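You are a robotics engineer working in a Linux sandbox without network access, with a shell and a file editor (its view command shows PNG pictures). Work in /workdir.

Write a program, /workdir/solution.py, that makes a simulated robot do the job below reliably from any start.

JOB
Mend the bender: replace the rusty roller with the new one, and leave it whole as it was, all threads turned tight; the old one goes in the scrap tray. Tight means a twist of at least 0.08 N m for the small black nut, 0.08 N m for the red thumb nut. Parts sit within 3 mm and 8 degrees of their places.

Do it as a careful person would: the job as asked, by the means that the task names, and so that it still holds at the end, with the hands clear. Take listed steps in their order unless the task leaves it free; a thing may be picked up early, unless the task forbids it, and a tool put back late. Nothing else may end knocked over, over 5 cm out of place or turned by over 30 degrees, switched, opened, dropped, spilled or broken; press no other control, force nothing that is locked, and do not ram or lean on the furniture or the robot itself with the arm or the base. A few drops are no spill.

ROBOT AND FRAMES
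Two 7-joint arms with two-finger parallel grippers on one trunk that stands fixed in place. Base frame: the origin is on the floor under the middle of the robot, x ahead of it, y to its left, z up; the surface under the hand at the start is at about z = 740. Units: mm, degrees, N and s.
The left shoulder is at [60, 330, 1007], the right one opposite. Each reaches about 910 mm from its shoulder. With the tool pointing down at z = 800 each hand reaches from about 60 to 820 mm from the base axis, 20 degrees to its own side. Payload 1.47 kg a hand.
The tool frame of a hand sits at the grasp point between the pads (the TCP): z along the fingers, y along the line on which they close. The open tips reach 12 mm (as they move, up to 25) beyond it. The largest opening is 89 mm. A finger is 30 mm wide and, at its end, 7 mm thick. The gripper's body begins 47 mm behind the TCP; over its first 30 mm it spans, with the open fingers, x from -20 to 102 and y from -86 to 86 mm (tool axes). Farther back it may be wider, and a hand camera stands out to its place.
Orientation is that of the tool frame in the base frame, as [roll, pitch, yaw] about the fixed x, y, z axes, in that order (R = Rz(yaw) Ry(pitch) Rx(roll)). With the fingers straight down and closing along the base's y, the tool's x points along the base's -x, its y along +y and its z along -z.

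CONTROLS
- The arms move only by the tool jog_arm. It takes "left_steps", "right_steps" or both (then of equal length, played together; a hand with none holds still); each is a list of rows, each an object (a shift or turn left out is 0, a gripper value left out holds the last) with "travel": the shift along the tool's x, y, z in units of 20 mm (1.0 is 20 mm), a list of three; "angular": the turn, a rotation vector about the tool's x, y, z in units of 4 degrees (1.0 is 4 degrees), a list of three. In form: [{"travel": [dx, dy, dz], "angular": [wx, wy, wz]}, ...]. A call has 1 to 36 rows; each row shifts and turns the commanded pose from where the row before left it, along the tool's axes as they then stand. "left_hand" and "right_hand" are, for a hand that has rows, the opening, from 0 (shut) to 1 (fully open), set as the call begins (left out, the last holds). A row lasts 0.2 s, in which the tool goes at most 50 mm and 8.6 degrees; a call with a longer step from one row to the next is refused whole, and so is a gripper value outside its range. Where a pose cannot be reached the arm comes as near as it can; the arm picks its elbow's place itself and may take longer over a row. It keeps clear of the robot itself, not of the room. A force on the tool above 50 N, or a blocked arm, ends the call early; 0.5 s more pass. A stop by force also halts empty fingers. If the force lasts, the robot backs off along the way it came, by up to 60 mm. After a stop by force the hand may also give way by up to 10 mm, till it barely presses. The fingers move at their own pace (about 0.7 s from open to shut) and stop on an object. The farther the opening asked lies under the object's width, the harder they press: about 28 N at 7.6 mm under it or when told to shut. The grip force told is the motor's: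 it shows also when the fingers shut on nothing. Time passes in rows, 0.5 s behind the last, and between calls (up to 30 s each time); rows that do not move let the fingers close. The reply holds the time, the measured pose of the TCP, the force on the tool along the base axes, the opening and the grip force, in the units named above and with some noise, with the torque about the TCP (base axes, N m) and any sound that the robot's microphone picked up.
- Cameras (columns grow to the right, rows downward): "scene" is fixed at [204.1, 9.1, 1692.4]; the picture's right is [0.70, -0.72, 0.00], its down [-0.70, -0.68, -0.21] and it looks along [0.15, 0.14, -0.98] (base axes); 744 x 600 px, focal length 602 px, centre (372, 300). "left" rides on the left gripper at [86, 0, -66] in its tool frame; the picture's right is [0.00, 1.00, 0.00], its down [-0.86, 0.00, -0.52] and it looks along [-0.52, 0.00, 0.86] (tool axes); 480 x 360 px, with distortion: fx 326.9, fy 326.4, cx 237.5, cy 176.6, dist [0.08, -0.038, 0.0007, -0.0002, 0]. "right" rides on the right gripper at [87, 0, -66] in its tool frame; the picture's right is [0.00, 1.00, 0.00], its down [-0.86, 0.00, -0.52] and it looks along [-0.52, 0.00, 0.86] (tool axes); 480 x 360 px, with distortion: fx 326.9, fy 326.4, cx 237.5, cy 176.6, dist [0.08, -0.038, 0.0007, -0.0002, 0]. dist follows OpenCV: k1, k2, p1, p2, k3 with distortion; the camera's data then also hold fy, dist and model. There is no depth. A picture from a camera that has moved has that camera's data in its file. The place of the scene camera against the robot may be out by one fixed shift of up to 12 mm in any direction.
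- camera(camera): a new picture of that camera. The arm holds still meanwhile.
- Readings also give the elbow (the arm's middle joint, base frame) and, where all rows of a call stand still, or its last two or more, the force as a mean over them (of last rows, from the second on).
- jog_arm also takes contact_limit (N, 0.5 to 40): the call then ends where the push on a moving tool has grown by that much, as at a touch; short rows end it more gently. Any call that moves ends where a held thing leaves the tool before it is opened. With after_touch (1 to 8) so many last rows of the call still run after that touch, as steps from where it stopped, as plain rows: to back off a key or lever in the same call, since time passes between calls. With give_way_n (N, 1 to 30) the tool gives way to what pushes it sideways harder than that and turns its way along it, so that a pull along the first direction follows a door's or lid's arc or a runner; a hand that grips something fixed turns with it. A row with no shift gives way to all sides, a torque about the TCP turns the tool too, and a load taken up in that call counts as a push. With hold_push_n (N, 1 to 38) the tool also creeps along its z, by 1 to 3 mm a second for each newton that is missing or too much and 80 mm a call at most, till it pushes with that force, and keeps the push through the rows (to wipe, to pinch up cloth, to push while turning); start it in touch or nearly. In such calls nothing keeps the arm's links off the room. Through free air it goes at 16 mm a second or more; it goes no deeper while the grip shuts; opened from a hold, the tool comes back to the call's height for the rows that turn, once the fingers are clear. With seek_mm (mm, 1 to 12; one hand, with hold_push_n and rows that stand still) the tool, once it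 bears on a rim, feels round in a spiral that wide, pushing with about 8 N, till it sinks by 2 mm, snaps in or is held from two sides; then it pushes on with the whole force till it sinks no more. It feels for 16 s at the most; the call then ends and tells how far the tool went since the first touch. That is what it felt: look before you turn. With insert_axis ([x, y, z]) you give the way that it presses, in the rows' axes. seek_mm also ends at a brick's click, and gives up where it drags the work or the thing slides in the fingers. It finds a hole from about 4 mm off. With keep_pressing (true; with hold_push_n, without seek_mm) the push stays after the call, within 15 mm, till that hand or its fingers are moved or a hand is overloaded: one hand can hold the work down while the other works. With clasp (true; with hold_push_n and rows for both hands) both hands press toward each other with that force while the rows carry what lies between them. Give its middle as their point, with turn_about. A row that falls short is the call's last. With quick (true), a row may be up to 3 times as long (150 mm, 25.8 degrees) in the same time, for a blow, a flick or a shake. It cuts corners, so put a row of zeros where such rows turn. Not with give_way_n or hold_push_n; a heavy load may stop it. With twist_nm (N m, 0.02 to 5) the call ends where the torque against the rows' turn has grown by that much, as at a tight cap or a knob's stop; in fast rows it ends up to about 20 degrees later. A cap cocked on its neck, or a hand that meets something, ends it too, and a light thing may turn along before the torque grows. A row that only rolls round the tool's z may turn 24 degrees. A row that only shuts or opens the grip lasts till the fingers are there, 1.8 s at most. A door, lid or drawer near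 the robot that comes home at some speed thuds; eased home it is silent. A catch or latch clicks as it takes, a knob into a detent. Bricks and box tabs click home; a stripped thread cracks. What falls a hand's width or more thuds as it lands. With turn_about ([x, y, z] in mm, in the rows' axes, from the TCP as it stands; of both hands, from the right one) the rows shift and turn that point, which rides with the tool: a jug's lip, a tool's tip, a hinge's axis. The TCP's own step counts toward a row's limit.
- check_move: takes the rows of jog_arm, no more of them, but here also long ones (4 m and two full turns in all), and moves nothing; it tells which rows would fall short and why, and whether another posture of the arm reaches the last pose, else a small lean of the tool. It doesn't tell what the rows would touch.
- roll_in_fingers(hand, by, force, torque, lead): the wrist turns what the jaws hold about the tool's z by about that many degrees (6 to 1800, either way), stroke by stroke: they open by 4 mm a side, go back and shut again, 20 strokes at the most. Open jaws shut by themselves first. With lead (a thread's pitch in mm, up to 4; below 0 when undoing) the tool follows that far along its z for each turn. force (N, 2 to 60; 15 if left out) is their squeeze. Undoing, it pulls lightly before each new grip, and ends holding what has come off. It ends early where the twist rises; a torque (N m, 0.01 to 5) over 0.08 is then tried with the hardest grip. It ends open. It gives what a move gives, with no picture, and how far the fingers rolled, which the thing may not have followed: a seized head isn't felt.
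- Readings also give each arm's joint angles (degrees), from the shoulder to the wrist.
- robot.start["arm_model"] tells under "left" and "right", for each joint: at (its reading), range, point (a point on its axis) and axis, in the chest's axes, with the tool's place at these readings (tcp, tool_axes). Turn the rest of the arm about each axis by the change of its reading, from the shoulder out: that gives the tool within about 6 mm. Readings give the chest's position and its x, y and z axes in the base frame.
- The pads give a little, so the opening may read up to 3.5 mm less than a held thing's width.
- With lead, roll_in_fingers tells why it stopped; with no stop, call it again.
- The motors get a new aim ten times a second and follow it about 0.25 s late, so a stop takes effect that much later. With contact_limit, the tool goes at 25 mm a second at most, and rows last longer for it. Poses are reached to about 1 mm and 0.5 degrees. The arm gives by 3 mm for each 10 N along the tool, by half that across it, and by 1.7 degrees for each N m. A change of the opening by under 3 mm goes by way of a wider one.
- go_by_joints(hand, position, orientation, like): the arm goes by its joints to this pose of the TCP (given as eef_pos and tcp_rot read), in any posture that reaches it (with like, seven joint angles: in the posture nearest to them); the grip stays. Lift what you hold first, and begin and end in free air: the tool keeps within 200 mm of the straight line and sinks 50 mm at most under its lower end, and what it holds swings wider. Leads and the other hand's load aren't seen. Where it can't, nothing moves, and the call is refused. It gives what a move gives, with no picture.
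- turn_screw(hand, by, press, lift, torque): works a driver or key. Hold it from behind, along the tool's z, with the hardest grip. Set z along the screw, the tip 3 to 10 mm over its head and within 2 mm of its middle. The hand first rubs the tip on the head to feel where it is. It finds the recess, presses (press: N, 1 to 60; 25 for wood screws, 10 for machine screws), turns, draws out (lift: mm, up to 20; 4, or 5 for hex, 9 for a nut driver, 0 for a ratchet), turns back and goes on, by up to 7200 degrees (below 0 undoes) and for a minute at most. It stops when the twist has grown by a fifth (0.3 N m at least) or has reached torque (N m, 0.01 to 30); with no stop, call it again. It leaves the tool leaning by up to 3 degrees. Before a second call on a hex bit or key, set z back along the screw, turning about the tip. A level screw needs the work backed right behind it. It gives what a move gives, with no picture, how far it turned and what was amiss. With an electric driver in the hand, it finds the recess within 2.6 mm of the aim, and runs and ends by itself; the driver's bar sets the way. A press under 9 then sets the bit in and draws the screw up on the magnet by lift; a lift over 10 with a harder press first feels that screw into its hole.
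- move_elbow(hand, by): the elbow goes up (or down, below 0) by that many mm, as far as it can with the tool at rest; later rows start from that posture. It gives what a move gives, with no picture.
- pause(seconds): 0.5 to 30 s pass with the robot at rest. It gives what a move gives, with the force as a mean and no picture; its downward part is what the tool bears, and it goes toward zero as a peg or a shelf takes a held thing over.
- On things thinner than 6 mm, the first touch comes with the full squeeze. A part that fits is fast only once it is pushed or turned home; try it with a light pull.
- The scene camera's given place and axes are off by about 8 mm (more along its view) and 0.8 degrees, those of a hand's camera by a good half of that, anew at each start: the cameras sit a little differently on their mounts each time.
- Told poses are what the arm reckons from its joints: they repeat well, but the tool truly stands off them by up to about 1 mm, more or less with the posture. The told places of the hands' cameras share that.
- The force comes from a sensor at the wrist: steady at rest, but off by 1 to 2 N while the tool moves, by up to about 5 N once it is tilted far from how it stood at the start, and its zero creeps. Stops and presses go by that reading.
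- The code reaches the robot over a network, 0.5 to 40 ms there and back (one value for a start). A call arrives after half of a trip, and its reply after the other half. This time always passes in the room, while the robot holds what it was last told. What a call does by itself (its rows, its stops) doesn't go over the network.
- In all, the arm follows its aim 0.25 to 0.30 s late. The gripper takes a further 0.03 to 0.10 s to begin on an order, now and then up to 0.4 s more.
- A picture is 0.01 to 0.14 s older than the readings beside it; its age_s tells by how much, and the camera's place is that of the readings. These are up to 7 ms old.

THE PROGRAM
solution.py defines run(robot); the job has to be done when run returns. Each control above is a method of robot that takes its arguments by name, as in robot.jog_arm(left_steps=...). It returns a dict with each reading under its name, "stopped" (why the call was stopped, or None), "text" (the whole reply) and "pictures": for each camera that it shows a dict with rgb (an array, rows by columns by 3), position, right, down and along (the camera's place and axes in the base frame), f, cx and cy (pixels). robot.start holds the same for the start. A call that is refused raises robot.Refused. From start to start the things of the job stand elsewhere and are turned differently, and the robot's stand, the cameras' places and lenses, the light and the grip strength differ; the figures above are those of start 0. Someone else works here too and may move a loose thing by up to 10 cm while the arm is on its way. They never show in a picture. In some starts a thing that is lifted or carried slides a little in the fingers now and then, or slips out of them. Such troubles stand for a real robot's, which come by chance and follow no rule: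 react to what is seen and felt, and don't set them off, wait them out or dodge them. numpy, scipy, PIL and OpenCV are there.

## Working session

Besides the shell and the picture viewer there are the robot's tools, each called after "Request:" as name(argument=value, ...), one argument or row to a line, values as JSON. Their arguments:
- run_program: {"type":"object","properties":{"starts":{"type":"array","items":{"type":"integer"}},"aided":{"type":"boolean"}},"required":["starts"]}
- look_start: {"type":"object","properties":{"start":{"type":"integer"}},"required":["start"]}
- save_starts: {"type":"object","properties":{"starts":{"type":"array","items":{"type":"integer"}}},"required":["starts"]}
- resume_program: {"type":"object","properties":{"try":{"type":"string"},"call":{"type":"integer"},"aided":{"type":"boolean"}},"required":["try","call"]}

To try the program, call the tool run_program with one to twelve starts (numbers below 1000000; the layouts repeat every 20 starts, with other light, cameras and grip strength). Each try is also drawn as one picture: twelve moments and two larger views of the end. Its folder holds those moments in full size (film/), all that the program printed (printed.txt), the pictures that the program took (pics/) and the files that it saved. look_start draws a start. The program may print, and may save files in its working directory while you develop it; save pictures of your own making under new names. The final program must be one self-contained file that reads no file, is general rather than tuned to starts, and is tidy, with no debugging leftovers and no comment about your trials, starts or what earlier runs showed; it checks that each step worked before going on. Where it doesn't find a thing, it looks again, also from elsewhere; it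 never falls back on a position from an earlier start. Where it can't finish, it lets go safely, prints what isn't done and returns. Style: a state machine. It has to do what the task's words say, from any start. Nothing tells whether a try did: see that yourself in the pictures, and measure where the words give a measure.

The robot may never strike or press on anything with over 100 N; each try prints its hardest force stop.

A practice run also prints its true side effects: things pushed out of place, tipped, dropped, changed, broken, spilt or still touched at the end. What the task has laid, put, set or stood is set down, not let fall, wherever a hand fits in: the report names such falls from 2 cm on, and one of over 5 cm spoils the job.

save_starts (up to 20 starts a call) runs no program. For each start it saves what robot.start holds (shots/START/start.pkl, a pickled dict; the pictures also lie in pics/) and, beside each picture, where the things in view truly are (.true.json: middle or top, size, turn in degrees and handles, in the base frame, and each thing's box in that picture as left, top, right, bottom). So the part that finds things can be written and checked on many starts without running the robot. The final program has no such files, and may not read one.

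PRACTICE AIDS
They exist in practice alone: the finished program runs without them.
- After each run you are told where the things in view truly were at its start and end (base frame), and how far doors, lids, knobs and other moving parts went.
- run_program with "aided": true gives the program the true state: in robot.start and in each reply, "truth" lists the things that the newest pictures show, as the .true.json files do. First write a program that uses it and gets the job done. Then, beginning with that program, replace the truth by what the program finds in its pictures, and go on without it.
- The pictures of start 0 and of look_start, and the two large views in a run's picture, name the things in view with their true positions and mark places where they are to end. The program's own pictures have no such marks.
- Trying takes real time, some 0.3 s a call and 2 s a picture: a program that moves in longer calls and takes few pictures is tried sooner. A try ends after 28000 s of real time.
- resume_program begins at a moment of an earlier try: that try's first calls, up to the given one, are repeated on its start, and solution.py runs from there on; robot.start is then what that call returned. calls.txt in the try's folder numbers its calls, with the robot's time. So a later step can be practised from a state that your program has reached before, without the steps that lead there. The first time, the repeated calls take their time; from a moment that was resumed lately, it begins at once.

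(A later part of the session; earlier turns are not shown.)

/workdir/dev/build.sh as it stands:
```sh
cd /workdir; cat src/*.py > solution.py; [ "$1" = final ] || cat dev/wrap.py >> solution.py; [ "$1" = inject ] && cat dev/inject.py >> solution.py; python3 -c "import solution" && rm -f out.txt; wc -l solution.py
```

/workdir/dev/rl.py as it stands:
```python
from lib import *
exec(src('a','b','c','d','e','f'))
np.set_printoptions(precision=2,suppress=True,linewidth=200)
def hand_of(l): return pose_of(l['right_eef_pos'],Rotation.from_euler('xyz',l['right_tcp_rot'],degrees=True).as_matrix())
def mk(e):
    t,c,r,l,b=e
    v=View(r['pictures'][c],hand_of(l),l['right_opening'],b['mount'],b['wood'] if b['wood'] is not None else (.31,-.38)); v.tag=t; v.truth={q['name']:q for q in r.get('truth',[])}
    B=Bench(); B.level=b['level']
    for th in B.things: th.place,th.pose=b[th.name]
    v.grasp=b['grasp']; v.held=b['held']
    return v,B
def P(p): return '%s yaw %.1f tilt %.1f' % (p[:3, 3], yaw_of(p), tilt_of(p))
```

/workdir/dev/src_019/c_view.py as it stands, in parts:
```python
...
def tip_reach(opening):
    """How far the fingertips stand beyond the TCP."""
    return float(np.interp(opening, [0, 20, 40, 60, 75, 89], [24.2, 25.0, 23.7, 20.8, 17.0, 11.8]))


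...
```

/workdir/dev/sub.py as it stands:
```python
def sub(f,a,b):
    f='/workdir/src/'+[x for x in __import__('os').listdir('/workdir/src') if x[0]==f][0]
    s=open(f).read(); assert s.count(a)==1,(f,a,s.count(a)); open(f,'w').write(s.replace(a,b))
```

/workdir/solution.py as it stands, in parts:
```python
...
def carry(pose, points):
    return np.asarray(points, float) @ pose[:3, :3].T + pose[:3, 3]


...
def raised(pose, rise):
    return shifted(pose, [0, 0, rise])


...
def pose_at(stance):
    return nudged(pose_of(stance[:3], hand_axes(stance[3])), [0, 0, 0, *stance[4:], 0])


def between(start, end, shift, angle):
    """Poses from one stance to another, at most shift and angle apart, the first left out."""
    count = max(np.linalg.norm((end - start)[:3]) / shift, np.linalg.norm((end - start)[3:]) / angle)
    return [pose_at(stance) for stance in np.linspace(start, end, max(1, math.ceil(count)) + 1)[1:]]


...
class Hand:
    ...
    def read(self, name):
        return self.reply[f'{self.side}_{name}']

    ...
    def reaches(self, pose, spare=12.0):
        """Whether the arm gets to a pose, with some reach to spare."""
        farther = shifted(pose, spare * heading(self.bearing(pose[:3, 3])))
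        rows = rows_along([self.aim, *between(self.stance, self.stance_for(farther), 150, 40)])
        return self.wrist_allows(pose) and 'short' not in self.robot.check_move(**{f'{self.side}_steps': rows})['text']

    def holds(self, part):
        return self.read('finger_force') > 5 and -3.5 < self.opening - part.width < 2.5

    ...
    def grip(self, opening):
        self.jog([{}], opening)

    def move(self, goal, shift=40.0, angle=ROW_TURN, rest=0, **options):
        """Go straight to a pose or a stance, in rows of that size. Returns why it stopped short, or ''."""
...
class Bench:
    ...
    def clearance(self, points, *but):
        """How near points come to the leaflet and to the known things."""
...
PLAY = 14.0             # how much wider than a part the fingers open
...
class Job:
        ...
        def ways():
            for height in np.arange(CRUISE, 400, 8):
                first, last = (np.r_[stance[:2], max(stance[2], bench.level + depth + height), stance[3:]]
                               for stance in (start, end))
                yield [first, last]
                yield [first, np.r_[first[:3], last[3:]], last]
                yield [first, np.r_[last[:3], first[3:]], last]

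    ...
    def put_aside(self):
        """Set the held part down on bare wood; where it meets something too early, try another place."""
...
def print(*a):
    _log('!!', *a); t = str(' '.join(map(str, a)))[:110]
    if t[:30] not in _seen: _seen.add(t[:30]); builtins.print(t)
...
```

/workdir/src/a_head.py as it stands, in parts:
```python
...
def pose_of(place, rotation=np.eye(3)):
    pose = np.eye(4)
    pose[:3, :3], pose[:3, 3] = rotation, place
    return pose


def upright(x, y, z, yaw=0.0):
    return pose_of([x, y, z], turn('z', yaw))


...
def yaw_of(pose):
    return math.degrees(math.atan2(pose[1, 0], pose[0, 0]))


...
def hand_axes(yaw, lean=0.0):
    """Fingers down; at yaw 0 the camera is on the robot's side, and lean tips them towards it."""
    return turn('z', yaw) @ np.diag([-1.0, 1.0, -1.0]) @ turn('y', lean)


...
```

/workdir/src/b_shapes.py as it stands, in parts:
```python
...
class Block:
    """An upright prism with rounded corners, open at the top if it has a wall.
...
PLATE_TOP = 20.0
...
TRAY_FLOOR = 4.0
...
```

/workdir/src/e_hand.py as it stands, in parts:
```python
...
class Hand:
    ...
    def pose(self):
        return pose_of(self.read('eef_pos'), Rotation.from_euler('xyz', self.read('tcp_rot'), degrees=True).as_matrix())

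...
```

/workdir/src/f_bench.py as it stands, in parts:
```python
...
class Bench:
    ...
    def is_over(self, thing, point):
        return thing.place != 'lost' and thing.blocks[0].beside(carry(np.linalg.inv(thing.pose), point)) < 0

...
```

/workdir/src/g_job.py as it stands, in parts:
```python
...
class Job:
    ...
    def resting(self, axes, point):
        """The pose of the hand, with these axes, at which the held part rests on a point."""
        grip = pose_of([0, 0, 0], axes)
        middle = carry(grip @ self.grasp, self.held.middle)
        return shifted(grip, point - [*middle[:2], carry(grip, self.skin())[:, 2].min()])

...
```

View /workdir/v/sheet.png

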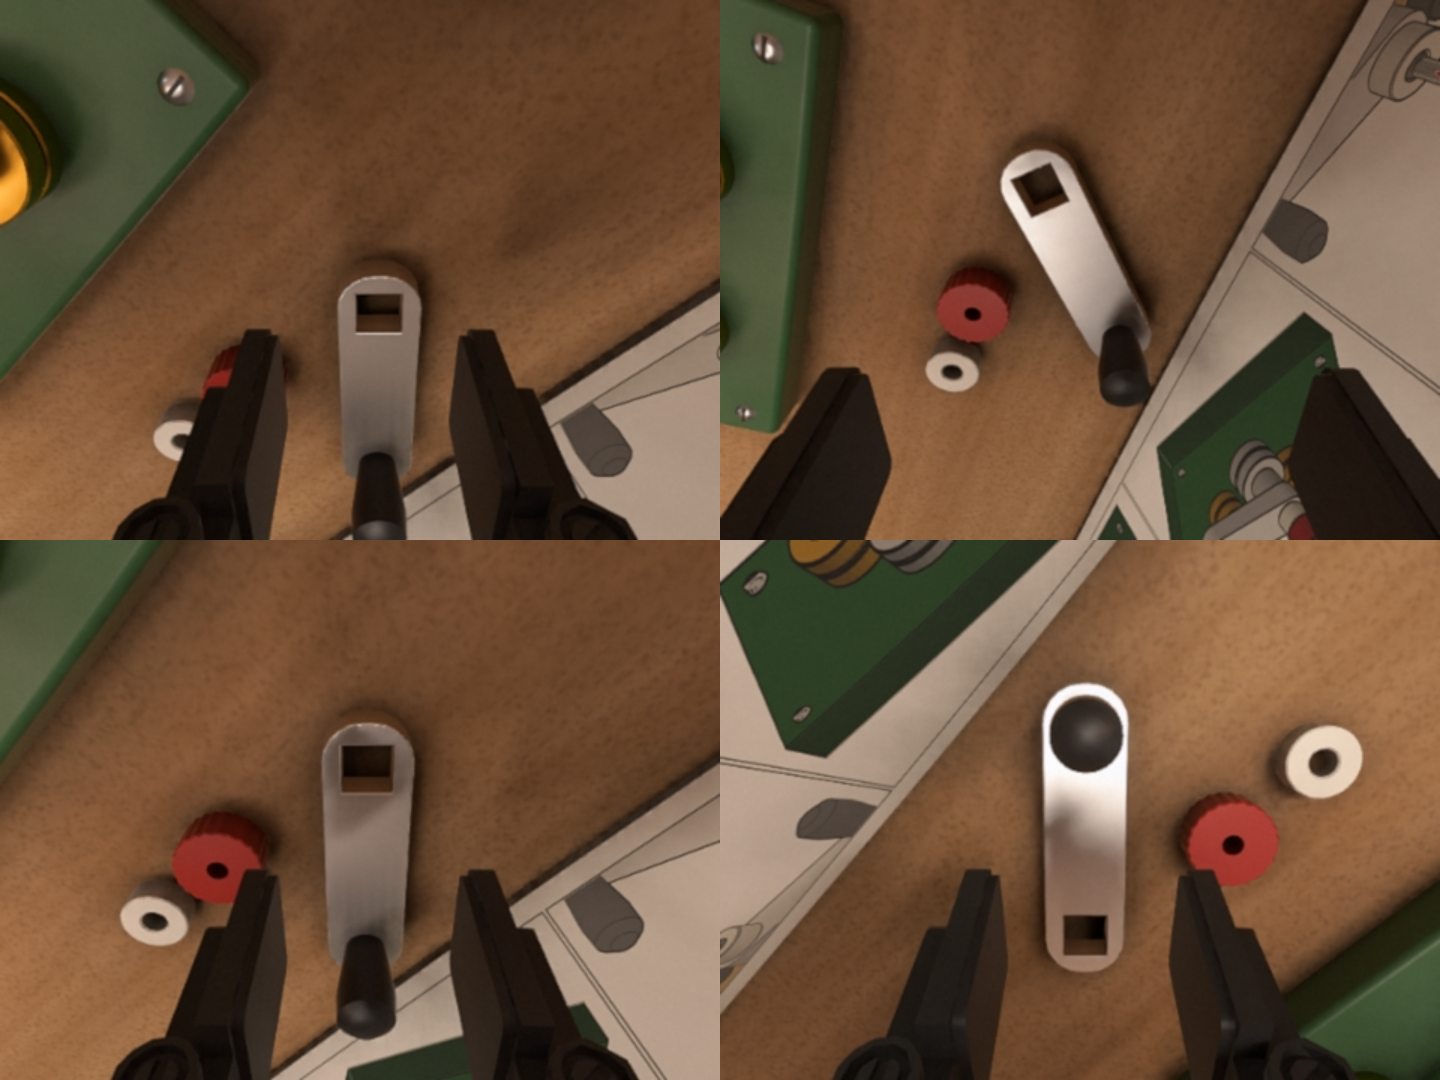

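```bash
cd /workdir; cat > /tmp/e2.py <<'EOF'
import sys; sys.path.insert(0,'/workdir/dev')
from sub import sub
sub('g','''        blocked = hand.move(grip, shift=4, contact_limit=5)
        if not blocked:
            hand.grip(0)
''','''        hand.move(grip, shift=4, contact_limit=5)
        if np.linalg.norm((hand.pose - grip)[:3, 3]) < 2.5:
            hand.grip(0)
''')
sub('g','''        def is_clear(way):
            poses = [pose for a, b in zip(way, way[1:]) for pose in between(a, b, 10, 8)]
            return bench.clearance(np.array([carry(pose, skin) for pose in poses]), self.held) > 10
''','''        def is_open(way):
            poses = [pose for a, b in zip(way, way[1:]) for pose in between(a, b, 10, 8)]
            is_clear = bench.clearance(np.array([carry(pose, skin) for pose in poses]), self.held) > 10
            return is_clear and all(hand.reaches(pose_at(corner), spare=0) for corner in way[1:-1])
''')
sub('g','next(filter(is_clear, ways()), None)','next(filter(is_open, ways()), None)')
sub('g','''        try:
            if self.held:
                self.put_aside()
        except (Setback, self.robot.Refused):
            if hand.holds(self.held or bench.nut):
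                hand.move(raised(hand.aim, bench.level + 20 - hand.aim[2, 3]), shift=2, contact_limit=3)
        hand.grip(hand.opening + 10)
''','''        if self.held:
            with contextlib.suppress(Setback, self.robot.Refused):
                self.put_aside()
        if self.held:
            hand.move(raised(hand.aim, bench.level + 20 - hand.aim[2, 3]), shift=2, contact_limit=3)
        hand.grip(hand.opening + PLAY)
''')
sub('a','import itertools\n','import contextlib\nimport itertools\n')
EOF
python3 /tmp/e2.py; sh dev/build.sh final; awk 'length>120{print FILENAME": "FNR": "length}' src/*.py; python3 -m pyflakes solution.py 2>&1 | head; python3 - <<'EOF'
import ast,re
s=open('/workdir/solution.py').read(); t=ast.parse(s)
names=set()
for n in ast.walk(t):
    if isinstance(n,(ast.FunctionDef,ast.ClassDef)): names.add(n.name)
    if isinstance(n,ast.Name) and isinstance(n.ctx,ast.Store): names.add(n.id)
    if isinstance(n,ast.Attribute) and isinstance(n.ctx,ast.Store): names.add(n.attr)
    if isinstance(n,ast.arg): names.add(n.arg)
print([n for n in names if len(re.findall(r'\b'+n+r'\b',s))<2])
EOF
```

```text
1592 solution.py
src/b_shapes.py: 44: 121
src/e_hand.py: 54: 121
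src/f_bench.py: 63: 122
src/g_job.py: 184: 121
src/g_job.py: 517: 121
python3.13: No module named pyflakes
[]
```

```bash
cd /workdir; cat dev/scan.py; python3 dev/scan.py 'runs/01[789]*' | tail -40; grep -l "left the" runs/01[5-9]*/out.txt runs/023*/out.txt
```

```text
# slides in hand (from truth) and moves of things not held
from rl import *
import sys
for run in sorted(glob.glob('runs/'+sys.argv[1])):
    L=load(run); prev=None; last={}; out=[]
    for i,e in enumerate(L):
        T={q['name']:q for q in e[2].get('truth',[]) if 'centre' in q}; held=e[4]['held']; H=hand_of(e[3])
        if held and held in T:
            rel=carry(np.linalg.inv(H),T[held]['centre']); tl=T[held]['tilt']
            if prev and prev[0]==held and prev[3]==i-1 and e[0]!='take' and prev[4] not in('unscrew',) and (np.abs(rel-prev[1]).max()>1.6 or abs(tl-prev[2])>2) and e[0]!='scrap': out.append(f'pic{i} {e[0]} SLID {held} {(rel-prev[1]).round(1)} tilt {prev[2]}->{tl}')
            prev=(held,rel,tl,i,e[0]); last.pop(held,None)
        for n,q in T.items():
            if n==held or any(k in n for k in('blue','black','brass')): continue
            if n in last and np.linalg.norm(np.subtract(q['centre'],last[n]['centre']))>4: out.append(f"pic{i} {e[0]} MOVED {n} {last[n]['centre']}->{q['centre']} yaw {last[n]['yaw']}->{q['yaw']} tilt {q['tilt']}")
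            last[n]=q
    print(run,len(L)); [print('   ',o) for o in out[:6]]
runs/018_start3/out.txt
runs/018_start6/out.txt
```

```bash
cd /workdir; python3 dev/scan.py '023*' | cut -c1-170; for r in 018_start3 018_start6; do grep -n -B8 -A3 "left the" runs/$r/out.txt | sed -e "s/'//g" -e 's/  */ /g' | cut -c1-190 | head -24; echo; done; ls runs/018_start3
```

```text
runs/023_start40 51
runs/023_start41 52
runs/023_start42 51
runs/023_start43 51
runs/023_start44 51
runs/023_start45 51
runs/023_start46 51
runs/023_start47 55
runs/023_start48 63
    pic33 take MOVED crank [481.0, 71.0, 760.0]->[505.0, 53.0, 760.0] yaw -45.0->-45.0 tilt 0
runs/023_start49 51
runs/023_start50 55
runs/023_start51 55
    pic37 take MOVED white spacer [461.0, -16.0, 745.0]->[473.0, -86.0, 745.0] yaw -55.0->-47.0 tilt 0
150- look_at_post [353.57 119.1 739.4 ] yaw -0.1 tilt 0.0
151- seen_on_post rusty roller [353.84 119.48 760.27] yaw -89.3 tilt 0.0 q 0.53
152- #108 jog_ 1 t318 [353.6 119.1 837.5 -89.6 -0. -0. ] F [0.2, 0.6, -0.2] Mz 0.0 op 28.4 J7 -30.1 
153- #109 jog_ 7 t320 [353.8 119.5 812. -89.6 -0. -0. ] F [0.1, 0.2, 0.4] Mz 0.0 op 28.4 J7 -29.6 {contact_limit: 5} 
154- #110 jog_ 1 t321 [353.4 119.4 812.9 -89.6 -0. -0. ] F [0.1, 0.7, -0.1] Mz -0.01 op 14.1 J7 -29.6 {right_hand: 0.0} 
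155- #111 pic 24
156- seen_in_hand rusty roller [-0.01 -0.06 53.5 ] (was [-0.3 0. 53.5]) q 0.49
157-STATE lift rusty roller cpu 14
158: #112 jog_ 14 t325 [353.7 119.6 881.8 -89.6 -0. -0. ] F [0.4, 0.3, -0.1] Mz 0.0 op 0.0 J7 -30.7 {contact_limit: 15} stopped in row 14 (right hand): the held thing left the tool; the comm
159:!! lift: stopped in row 14 (right hand): the held thing left the tool
160-STATE recover rusty roller cpu 14
161- #113 jog_ 1 t326 [353.7 119.7 881.8 -89.6 -0. -0. ] F [0.6, 0.2, -0.1] Mz 0.01 op 27.9 J7 -30.7 {right_hand: 0.32} 
162- #114 jog_ 1 t327 [353.7 119.6 881.8 -89.6 -0. -0. ] F [0.3, 0.1, 0.0] Mz 0.0 op 27.9 J7 -30.7 {contact_limit: 10} 

234- seen_in_hand crank [20.76 0.54 26.06] (was [20.4 0. 26.06]) q 0.67
235-STATE lift crank cpu 16
236- #165 jog_ 3 t400 [472. 57.1 778.2 -90.3 -0. -0. ] F [0.0, 0.0, -0.8] Mz -0.01 op 26.0 J7 -39.3 {contact_limit: 15} 
237- TRUTH crank [472.0, 44.0, 773.0] -90.0 tilt 0 [752.0, 793.0]
238-STATE put_on crank cpu 16
239- #166 jog_ 2 t401 [471.3 56.2 828.2 -90.3 -0. -0.1] F [-0.1, 0.5, -0.6] Mz 0.0 op 0.0 J7 -40.3 
240- TRUTH crank [478.0, 58.0, 760.0] -80.0 tilt 0 [740.0, 781.0]
241- TRUTH red thumb nut [471.0, 120.0, 746.0] -87.0 tilt 0 [740.0, 753.0]
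242: #167 jog_ 8 t402 [467.1 59.1 829. -90.2 -0. 0.1] F [-1.3, 0.8, 0.7] Mz 0.0 op 0.0 J7 -40.1 stopped in row 2 (right hand): the held thing left the tool; the commanded 
243:!! put_on: stopped in row 2 (right hand): the held thing left the tool
244-STATE recover crank cpu 16
245- #168 jog_ 1 t403 [468.6 57.7 828.6 -90.4 -0.1 -0.1] F [0.3, 0.1, -0.6] Mz -0.01 op 40.0 J7 -39.9 {right_hand: 0.45} 
246- #169 jog_ 8 t405 [468.2 57.2 859. -90.4 -0.1 -0.1] F [0.1, 0.2, -0.5] Mz -0.01 op 40.0 J7 -40.5 {contact_limit: 10} 

calls.txt
film
film.png
log.pkl
out.txt
pics
printed.txt
solution.py
```

```bash
cd /workdir; cat dev/drops.py; python3 dev/drops.py '02[0-2]*' | cut -c1-150 | tail -70
```

```text
# outcome of every injected drop and the states that followed
import sys,re,glob
for run in sorted(glob.glob('/workdir/runs/'+sys.argv[1])):
    L=open(run+'/out.txt',errors='replace').read().split('\n'); print('==',run.split('/')[-1],L[-2])
    for i,l in enumerate(L):
        if 'INJECT' in l:
            name=' '.join(l.split()[2:-1]); j=next((k for k in range(i,len(L)) if L[k].startswith('STATE take') or L[k].startswith('END')),len(L))
            t=[x for x in L[i:j] if 'TRUTH '+name in x]
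            print('  ',name,l.split()[-1],re.sub(r'\.0\b','',t[-1].split(name)[1]) if t else '?','| searches',sum(x.startswith('STATE search') for x in L[i:j]),'pics',sum(' pic ' in x for x in L[i:j]))
== 020_start0 END cpu 33 setbacks 20
   red thumb nut put_aside  [488, 68, 754] -91 tilt 90 [738, 770] | searches 2 pics 16
   white spacer put_aside  [403, 70, 802] 38 tilt 4 [796, 808] | searches 1 pics 1
   white spacer put_aside  [403, 70, 802] 37 tilt 4 [796, 808] | searches 1 pics 1
   new roller put_on  [392, -87, 758] -131 tilt 0 [740, 776] | searches 1 pics 2
== 020_start12 END cpu 17 setbacks 3
   red thumb nut put_aside  [432, -22, 754] -144 tilt 90 [737, 772] | searches 3 pics 37
== 020_start13 END cpu 117 setbacks 7
   red thumb nut put_aside  [521, 67, 746] -88 tilt 0 [740, 753] | searches 1 pics 2
   white spacer put_aside  [474, 51, 745] 66 tilt 0 [740, 750] | searches 1 pics 2
   crank lift  [401, 31, 802] -90 tilt 22 [765, 840] | searches 4 pics 102
== 020_start18 END cpu 20 setbacks 20
   new roller put_on  [516, 6, 758] 0 tilt 0 [740, 776] | searches 1 pics 2
== 020_start19 END cpu 21 setbacks 20
   new roller put_on  [413, -139, 758] -14 tilt 0 [740, 776] | searches 1 pics 2
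   white spacer put_on  [440, 10, 745] -68 tilt 0 [740, 750] | searches 1 pics 2
== 020_start4 END cpu 53 setbacks 6
   red thumb nut put_aside  [520, 82, 746] -89 tilt 0 [740, 753] | searches 1 pics 2
   white spacer put_aside  [487, 124, 745] 121 tilt 180 [740, 750] | searches 1 pics 2
   rusty roller scrap  [403, 120, 778] -86 tilt 0 [760, 796] | searches 1 pics 1
   rusty roller scrap  [409, 183, 785] -122 tilt 26 [757, 812] | searches 3 pics 33
== 020_start6 END cpu 23 setbacks 4
   new roller put_on  [338, -13, 758] -62 tilt 0 [740, 776] | searches 1 pics 2
   new roller put_on  [339, -12, 758] -73 tilt 0 [740, 776] | searches 1 pics 2
   white spacer put_on  [451, 97, 745] 114 tilt 180 [740, 750] | searches 1 pics 2
   white spacer put_on  [449, 81, 745] -84 tilt 180 [740, 750] | searches 1 pics 2
== 020_start9 END cpu 46 setbacks 8
   white spacer put_aside  [442, 1, 745] 38 tilt 0 [740, 750] | searches 1 pics 2
   crank put_aside  [369, -105, 771] -91 tilt 14 [740, 803] | searches 1 pics 3
   rusty roller lift  [353, 20, 778] -94 tilt 0 [760, 796] | searches 1 pics 1
   crank put_on  [379, -107, 771] -86 tilt 13 [740, 802] | searches 1 pics 3Traceback (most recent call last):
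  File "/workdir/dev/drops.py", line 4, in <module>
    L=open(run+'/out.txt',errors='replace').read().split('\n'); print('==',run.split('/')[-1],L[-2])
      ~~~~^^^^^^^^^^^^^^^^^^^^^^^^^^^^^^^^^
FileNotFoundError: [Errno 2] No such file or directory: '/workdir/runs/021_start0/out.txt'
```

```bash
cd /workdir; python3 dev/drops.py '022*' | cut -c1-150 | tail -70
```

```text
== 022_start0 END cpu 27 setbacks 11
   red thumb nut put_aside  [449, 63, 766] 49 tilt 0 [760, 773] | searches 1 pics 3
   red thumb nut put_aside  [501, 64, 746] 77 tilt 180 [740, 753] | searches 1 pics 3
   white spacer put_aside  [403, 70, 802] 41 tilt 4 [796, 808] | searches 1 pics 1
   new roller put_on  [376, -76, 758] -132 tilt 0 [740, 776] | searches 1 pics 3
== 022_start12 END cpu 23 setbacks 4
   red thumb nut put_aside  [429, 18, 746] 6 tilt 0 [740, 753] | searches 1 pics 3
   white spacer lift  [353, 20, 802] 92 tilt 4 [796, 808] | searches 1 pics 1
   crank put_on  [474, 63, 760] -3 tilt 0 [740, 781] | searches 1 pics 3
   red thumb nut put_on  [475, 18, 746] 171 tilt 0 [740, 753] | searches 1 pics 3
== 022_start13 END cpu 50 setbacks 4
   red thumb nut put_aside  [514, 56, 746] 2 tilt 0 [740, 753] | searches 1 pics 3
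   white spacer put_aside  [477, 89, 745] 66 tilt 0 [740, 750] | searches 1 pics 3
   crank lift  [402, 31, 802] -93 tilt 22 [765, 840] | searches 1 pics 3
   rusty roller scrap  [403, 70, 778] -80 tilt 0 [760, 796] | searches 1 pics 1
== 022_start15 END cpu 201 setbacks 20
   crank put_aside  [551, -17, 802] -89 tilt 30 [760, 843] | searches 1 pics 3
   crank put_aside  [474, -86, 751] -100 tilt 98 [736, 767] | searches 1 pics 17
   rusty roller scrap  [553, 20, 778] -87 tilt 0 [760, 796] | searches 1 pics 1
   rusty roller scrap  [578, 200, 758] -114 tilt 0 [740, 776] | searches 1 pics 3
== 022_start18 END cpu 126 setbacks 20
   white spacer put_aside  [429, 62, 745] 161 tilt 180 [740, 750] | searches 1 pics 3
== 022_start19 END cpu 119 setbacks 20
   red thumb nut put_aside  [436, -28, 746] 148 tilt 180 [740, 753] | searches 1 pics 3
   white spacer put_aside  [387, 13, 765] -145 tilt 180 [760, 770] | searches 1 pics 3
== 022_start4 END cpu 49 setbacks 20
   white spacer put_aside  [550, 62, 745] -144 tilt 0 [740, 750] | searches 1 pics 3
   rusty roller scrap  [362, 188, 775] 176 tilt 120 [749, 800] | searches 1 pics 12
== 022_start7 END cpu 52 setbacks 4
   red thumb nut put_aside  [459, 17, 746] -5 tilt 0 [740, 753] | searches 1 pics 4
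   rusty roller scrap  [306, 39, 778] -90 tilt 0 [760, 796] | searches 1 pics 6
   white spacer put_on  [361, 104, 765] 74 tilt 0 [760, 770] | searches 1 pics 10
   white spacer put_aside  [363, 140, 745] 73 tilt 0 [740, 750] | searches 1 pics 3
```

```bash
cd /workdir; awk 'length>120{print FILENAME": "FNR": "$0}' src/*.py; grep -n "is_open\|contextlib" src/*.py
```

```text
src/b_shapes.py: 44:         return Block(*(self.core + self.corner), self.corner, self.low + rise, self.high + rise, *self.middle, self.hole)
src/e_hand.py: 54:     return pose @ upright(part.hold[0], 0, part.hold[1], spin) @ pose_of(tips - axes[:, 2] * tip_reach(part.width), axes)
src/f_bench.py: 63:         return self.level + max(PLATE_TOP * self.is_over(self.bender, point), TRAY_FLOOR * self.is_over(self.tray, point))
src/g_job.py: 184:             level = math.degrees(math.atan2(pose[2, 1], pose[2, 0])) if part.is_askew else bench.crank_yaw - yaw_of(pose)
src/g_job.py: 517:             return self.resting(hand_axes(yaw, np.clip(lean, -28, 50)), np.r_[carry(pose, part.middle)[:2], bench.level])
src/a_head.py:6:import contextlib
src/g_job.py:161:        def is_open(way):
src/g_job.py:167:        way = [] if near else next(filter(is_open, ways()), None)
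src/g_job.py:677:            with contextlib.suppress(Setback, self.robot.Refused):
```

```bash
cd /workdir; cat > /tmp/e3.py <<'EOF'
import sys; sys.path.insert(0,'/workdir/dev')
from sub import sub
sub('b','''        return Block(*(self.core + self.corner), self.corner, self.low + rise, self.high + rise, *self.middle, self.hole)
''','''        halves = self.core + self.corner
        return Block(*halves, self.corner, self.low + rise, self.high + rise, *self.middle, self.hole)
''')
sub('e','''    return pose @ upright(part.hold[0], 0, part.hold[1], spin) @ pose_of(tips - axes[:, 2] * tip_reach(part.width), axes)
''','''    tool = pose_of(tips - axes[:, 2] * tip_reach(part.width), axes)
    return pose @ upright(part.hold[0], 0, part.hold[1], spin) @ tool
''')
sub('f','''        return self.level + max(PLATE_TOP * self.is_over(self.bender, point), TRAY_FLOOR * self.is_over(self.tray, point))
''','''        if self.is_over(self.bender, point):
            return self.level + PLATE_TOP
        return self.level + TRAY_FLOOR if self.is_over(self.tray, point) else self.level
''')
sub('g','''            level = math.degrees(math.atan2(pose[2, 1], pose[2, 0])) if part.is_askew else bench.crank_yaw - yaw_of(pose)
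            spins = np.arange(0, 360, part.period) if part.period else level + np.arange(0, 360, 30)
''','''            uphill = math.degrees(math.atan2(pose[2, 1], pose[2, 0]))
            first = uphill if part.is_askew else bench.crank_yaw - yaw_of(pose)
            spins = np.arange(0, 360, part.period) if part.period else first + np.arange(0, 360, 30)
''')
sub('g','''            return self.resting(hand_axes(yaw, np.clip(lean, -28, 50)), np.r_[carry(pose, part.middle)[:2], bench.level])
''','''            axes = hand_axes(yaw, np.clip(lean, *LEAN_RANGE))
            return self.resting(axes, np.r_[carry(pose, part.middle)[:2], bench.level])
''')
sub('g','''GRIP_LEANS = (0, 15, 30, -15, -28, 45, 75, 90, -90)
''','''GRIP_LEANS = (0, 15, 30, -15, -28, 45, 75, 90, -90)
LEAN_RANGE = (-28, 50)  # how far the hand can lean close to the table
''')
EOF
python3 /tmp/e3.py; sh dev/build.sh; awk 'length>120{print FILENAME": "FNR": "$0}' src/*.py
```

```text
1674 solution.py
```

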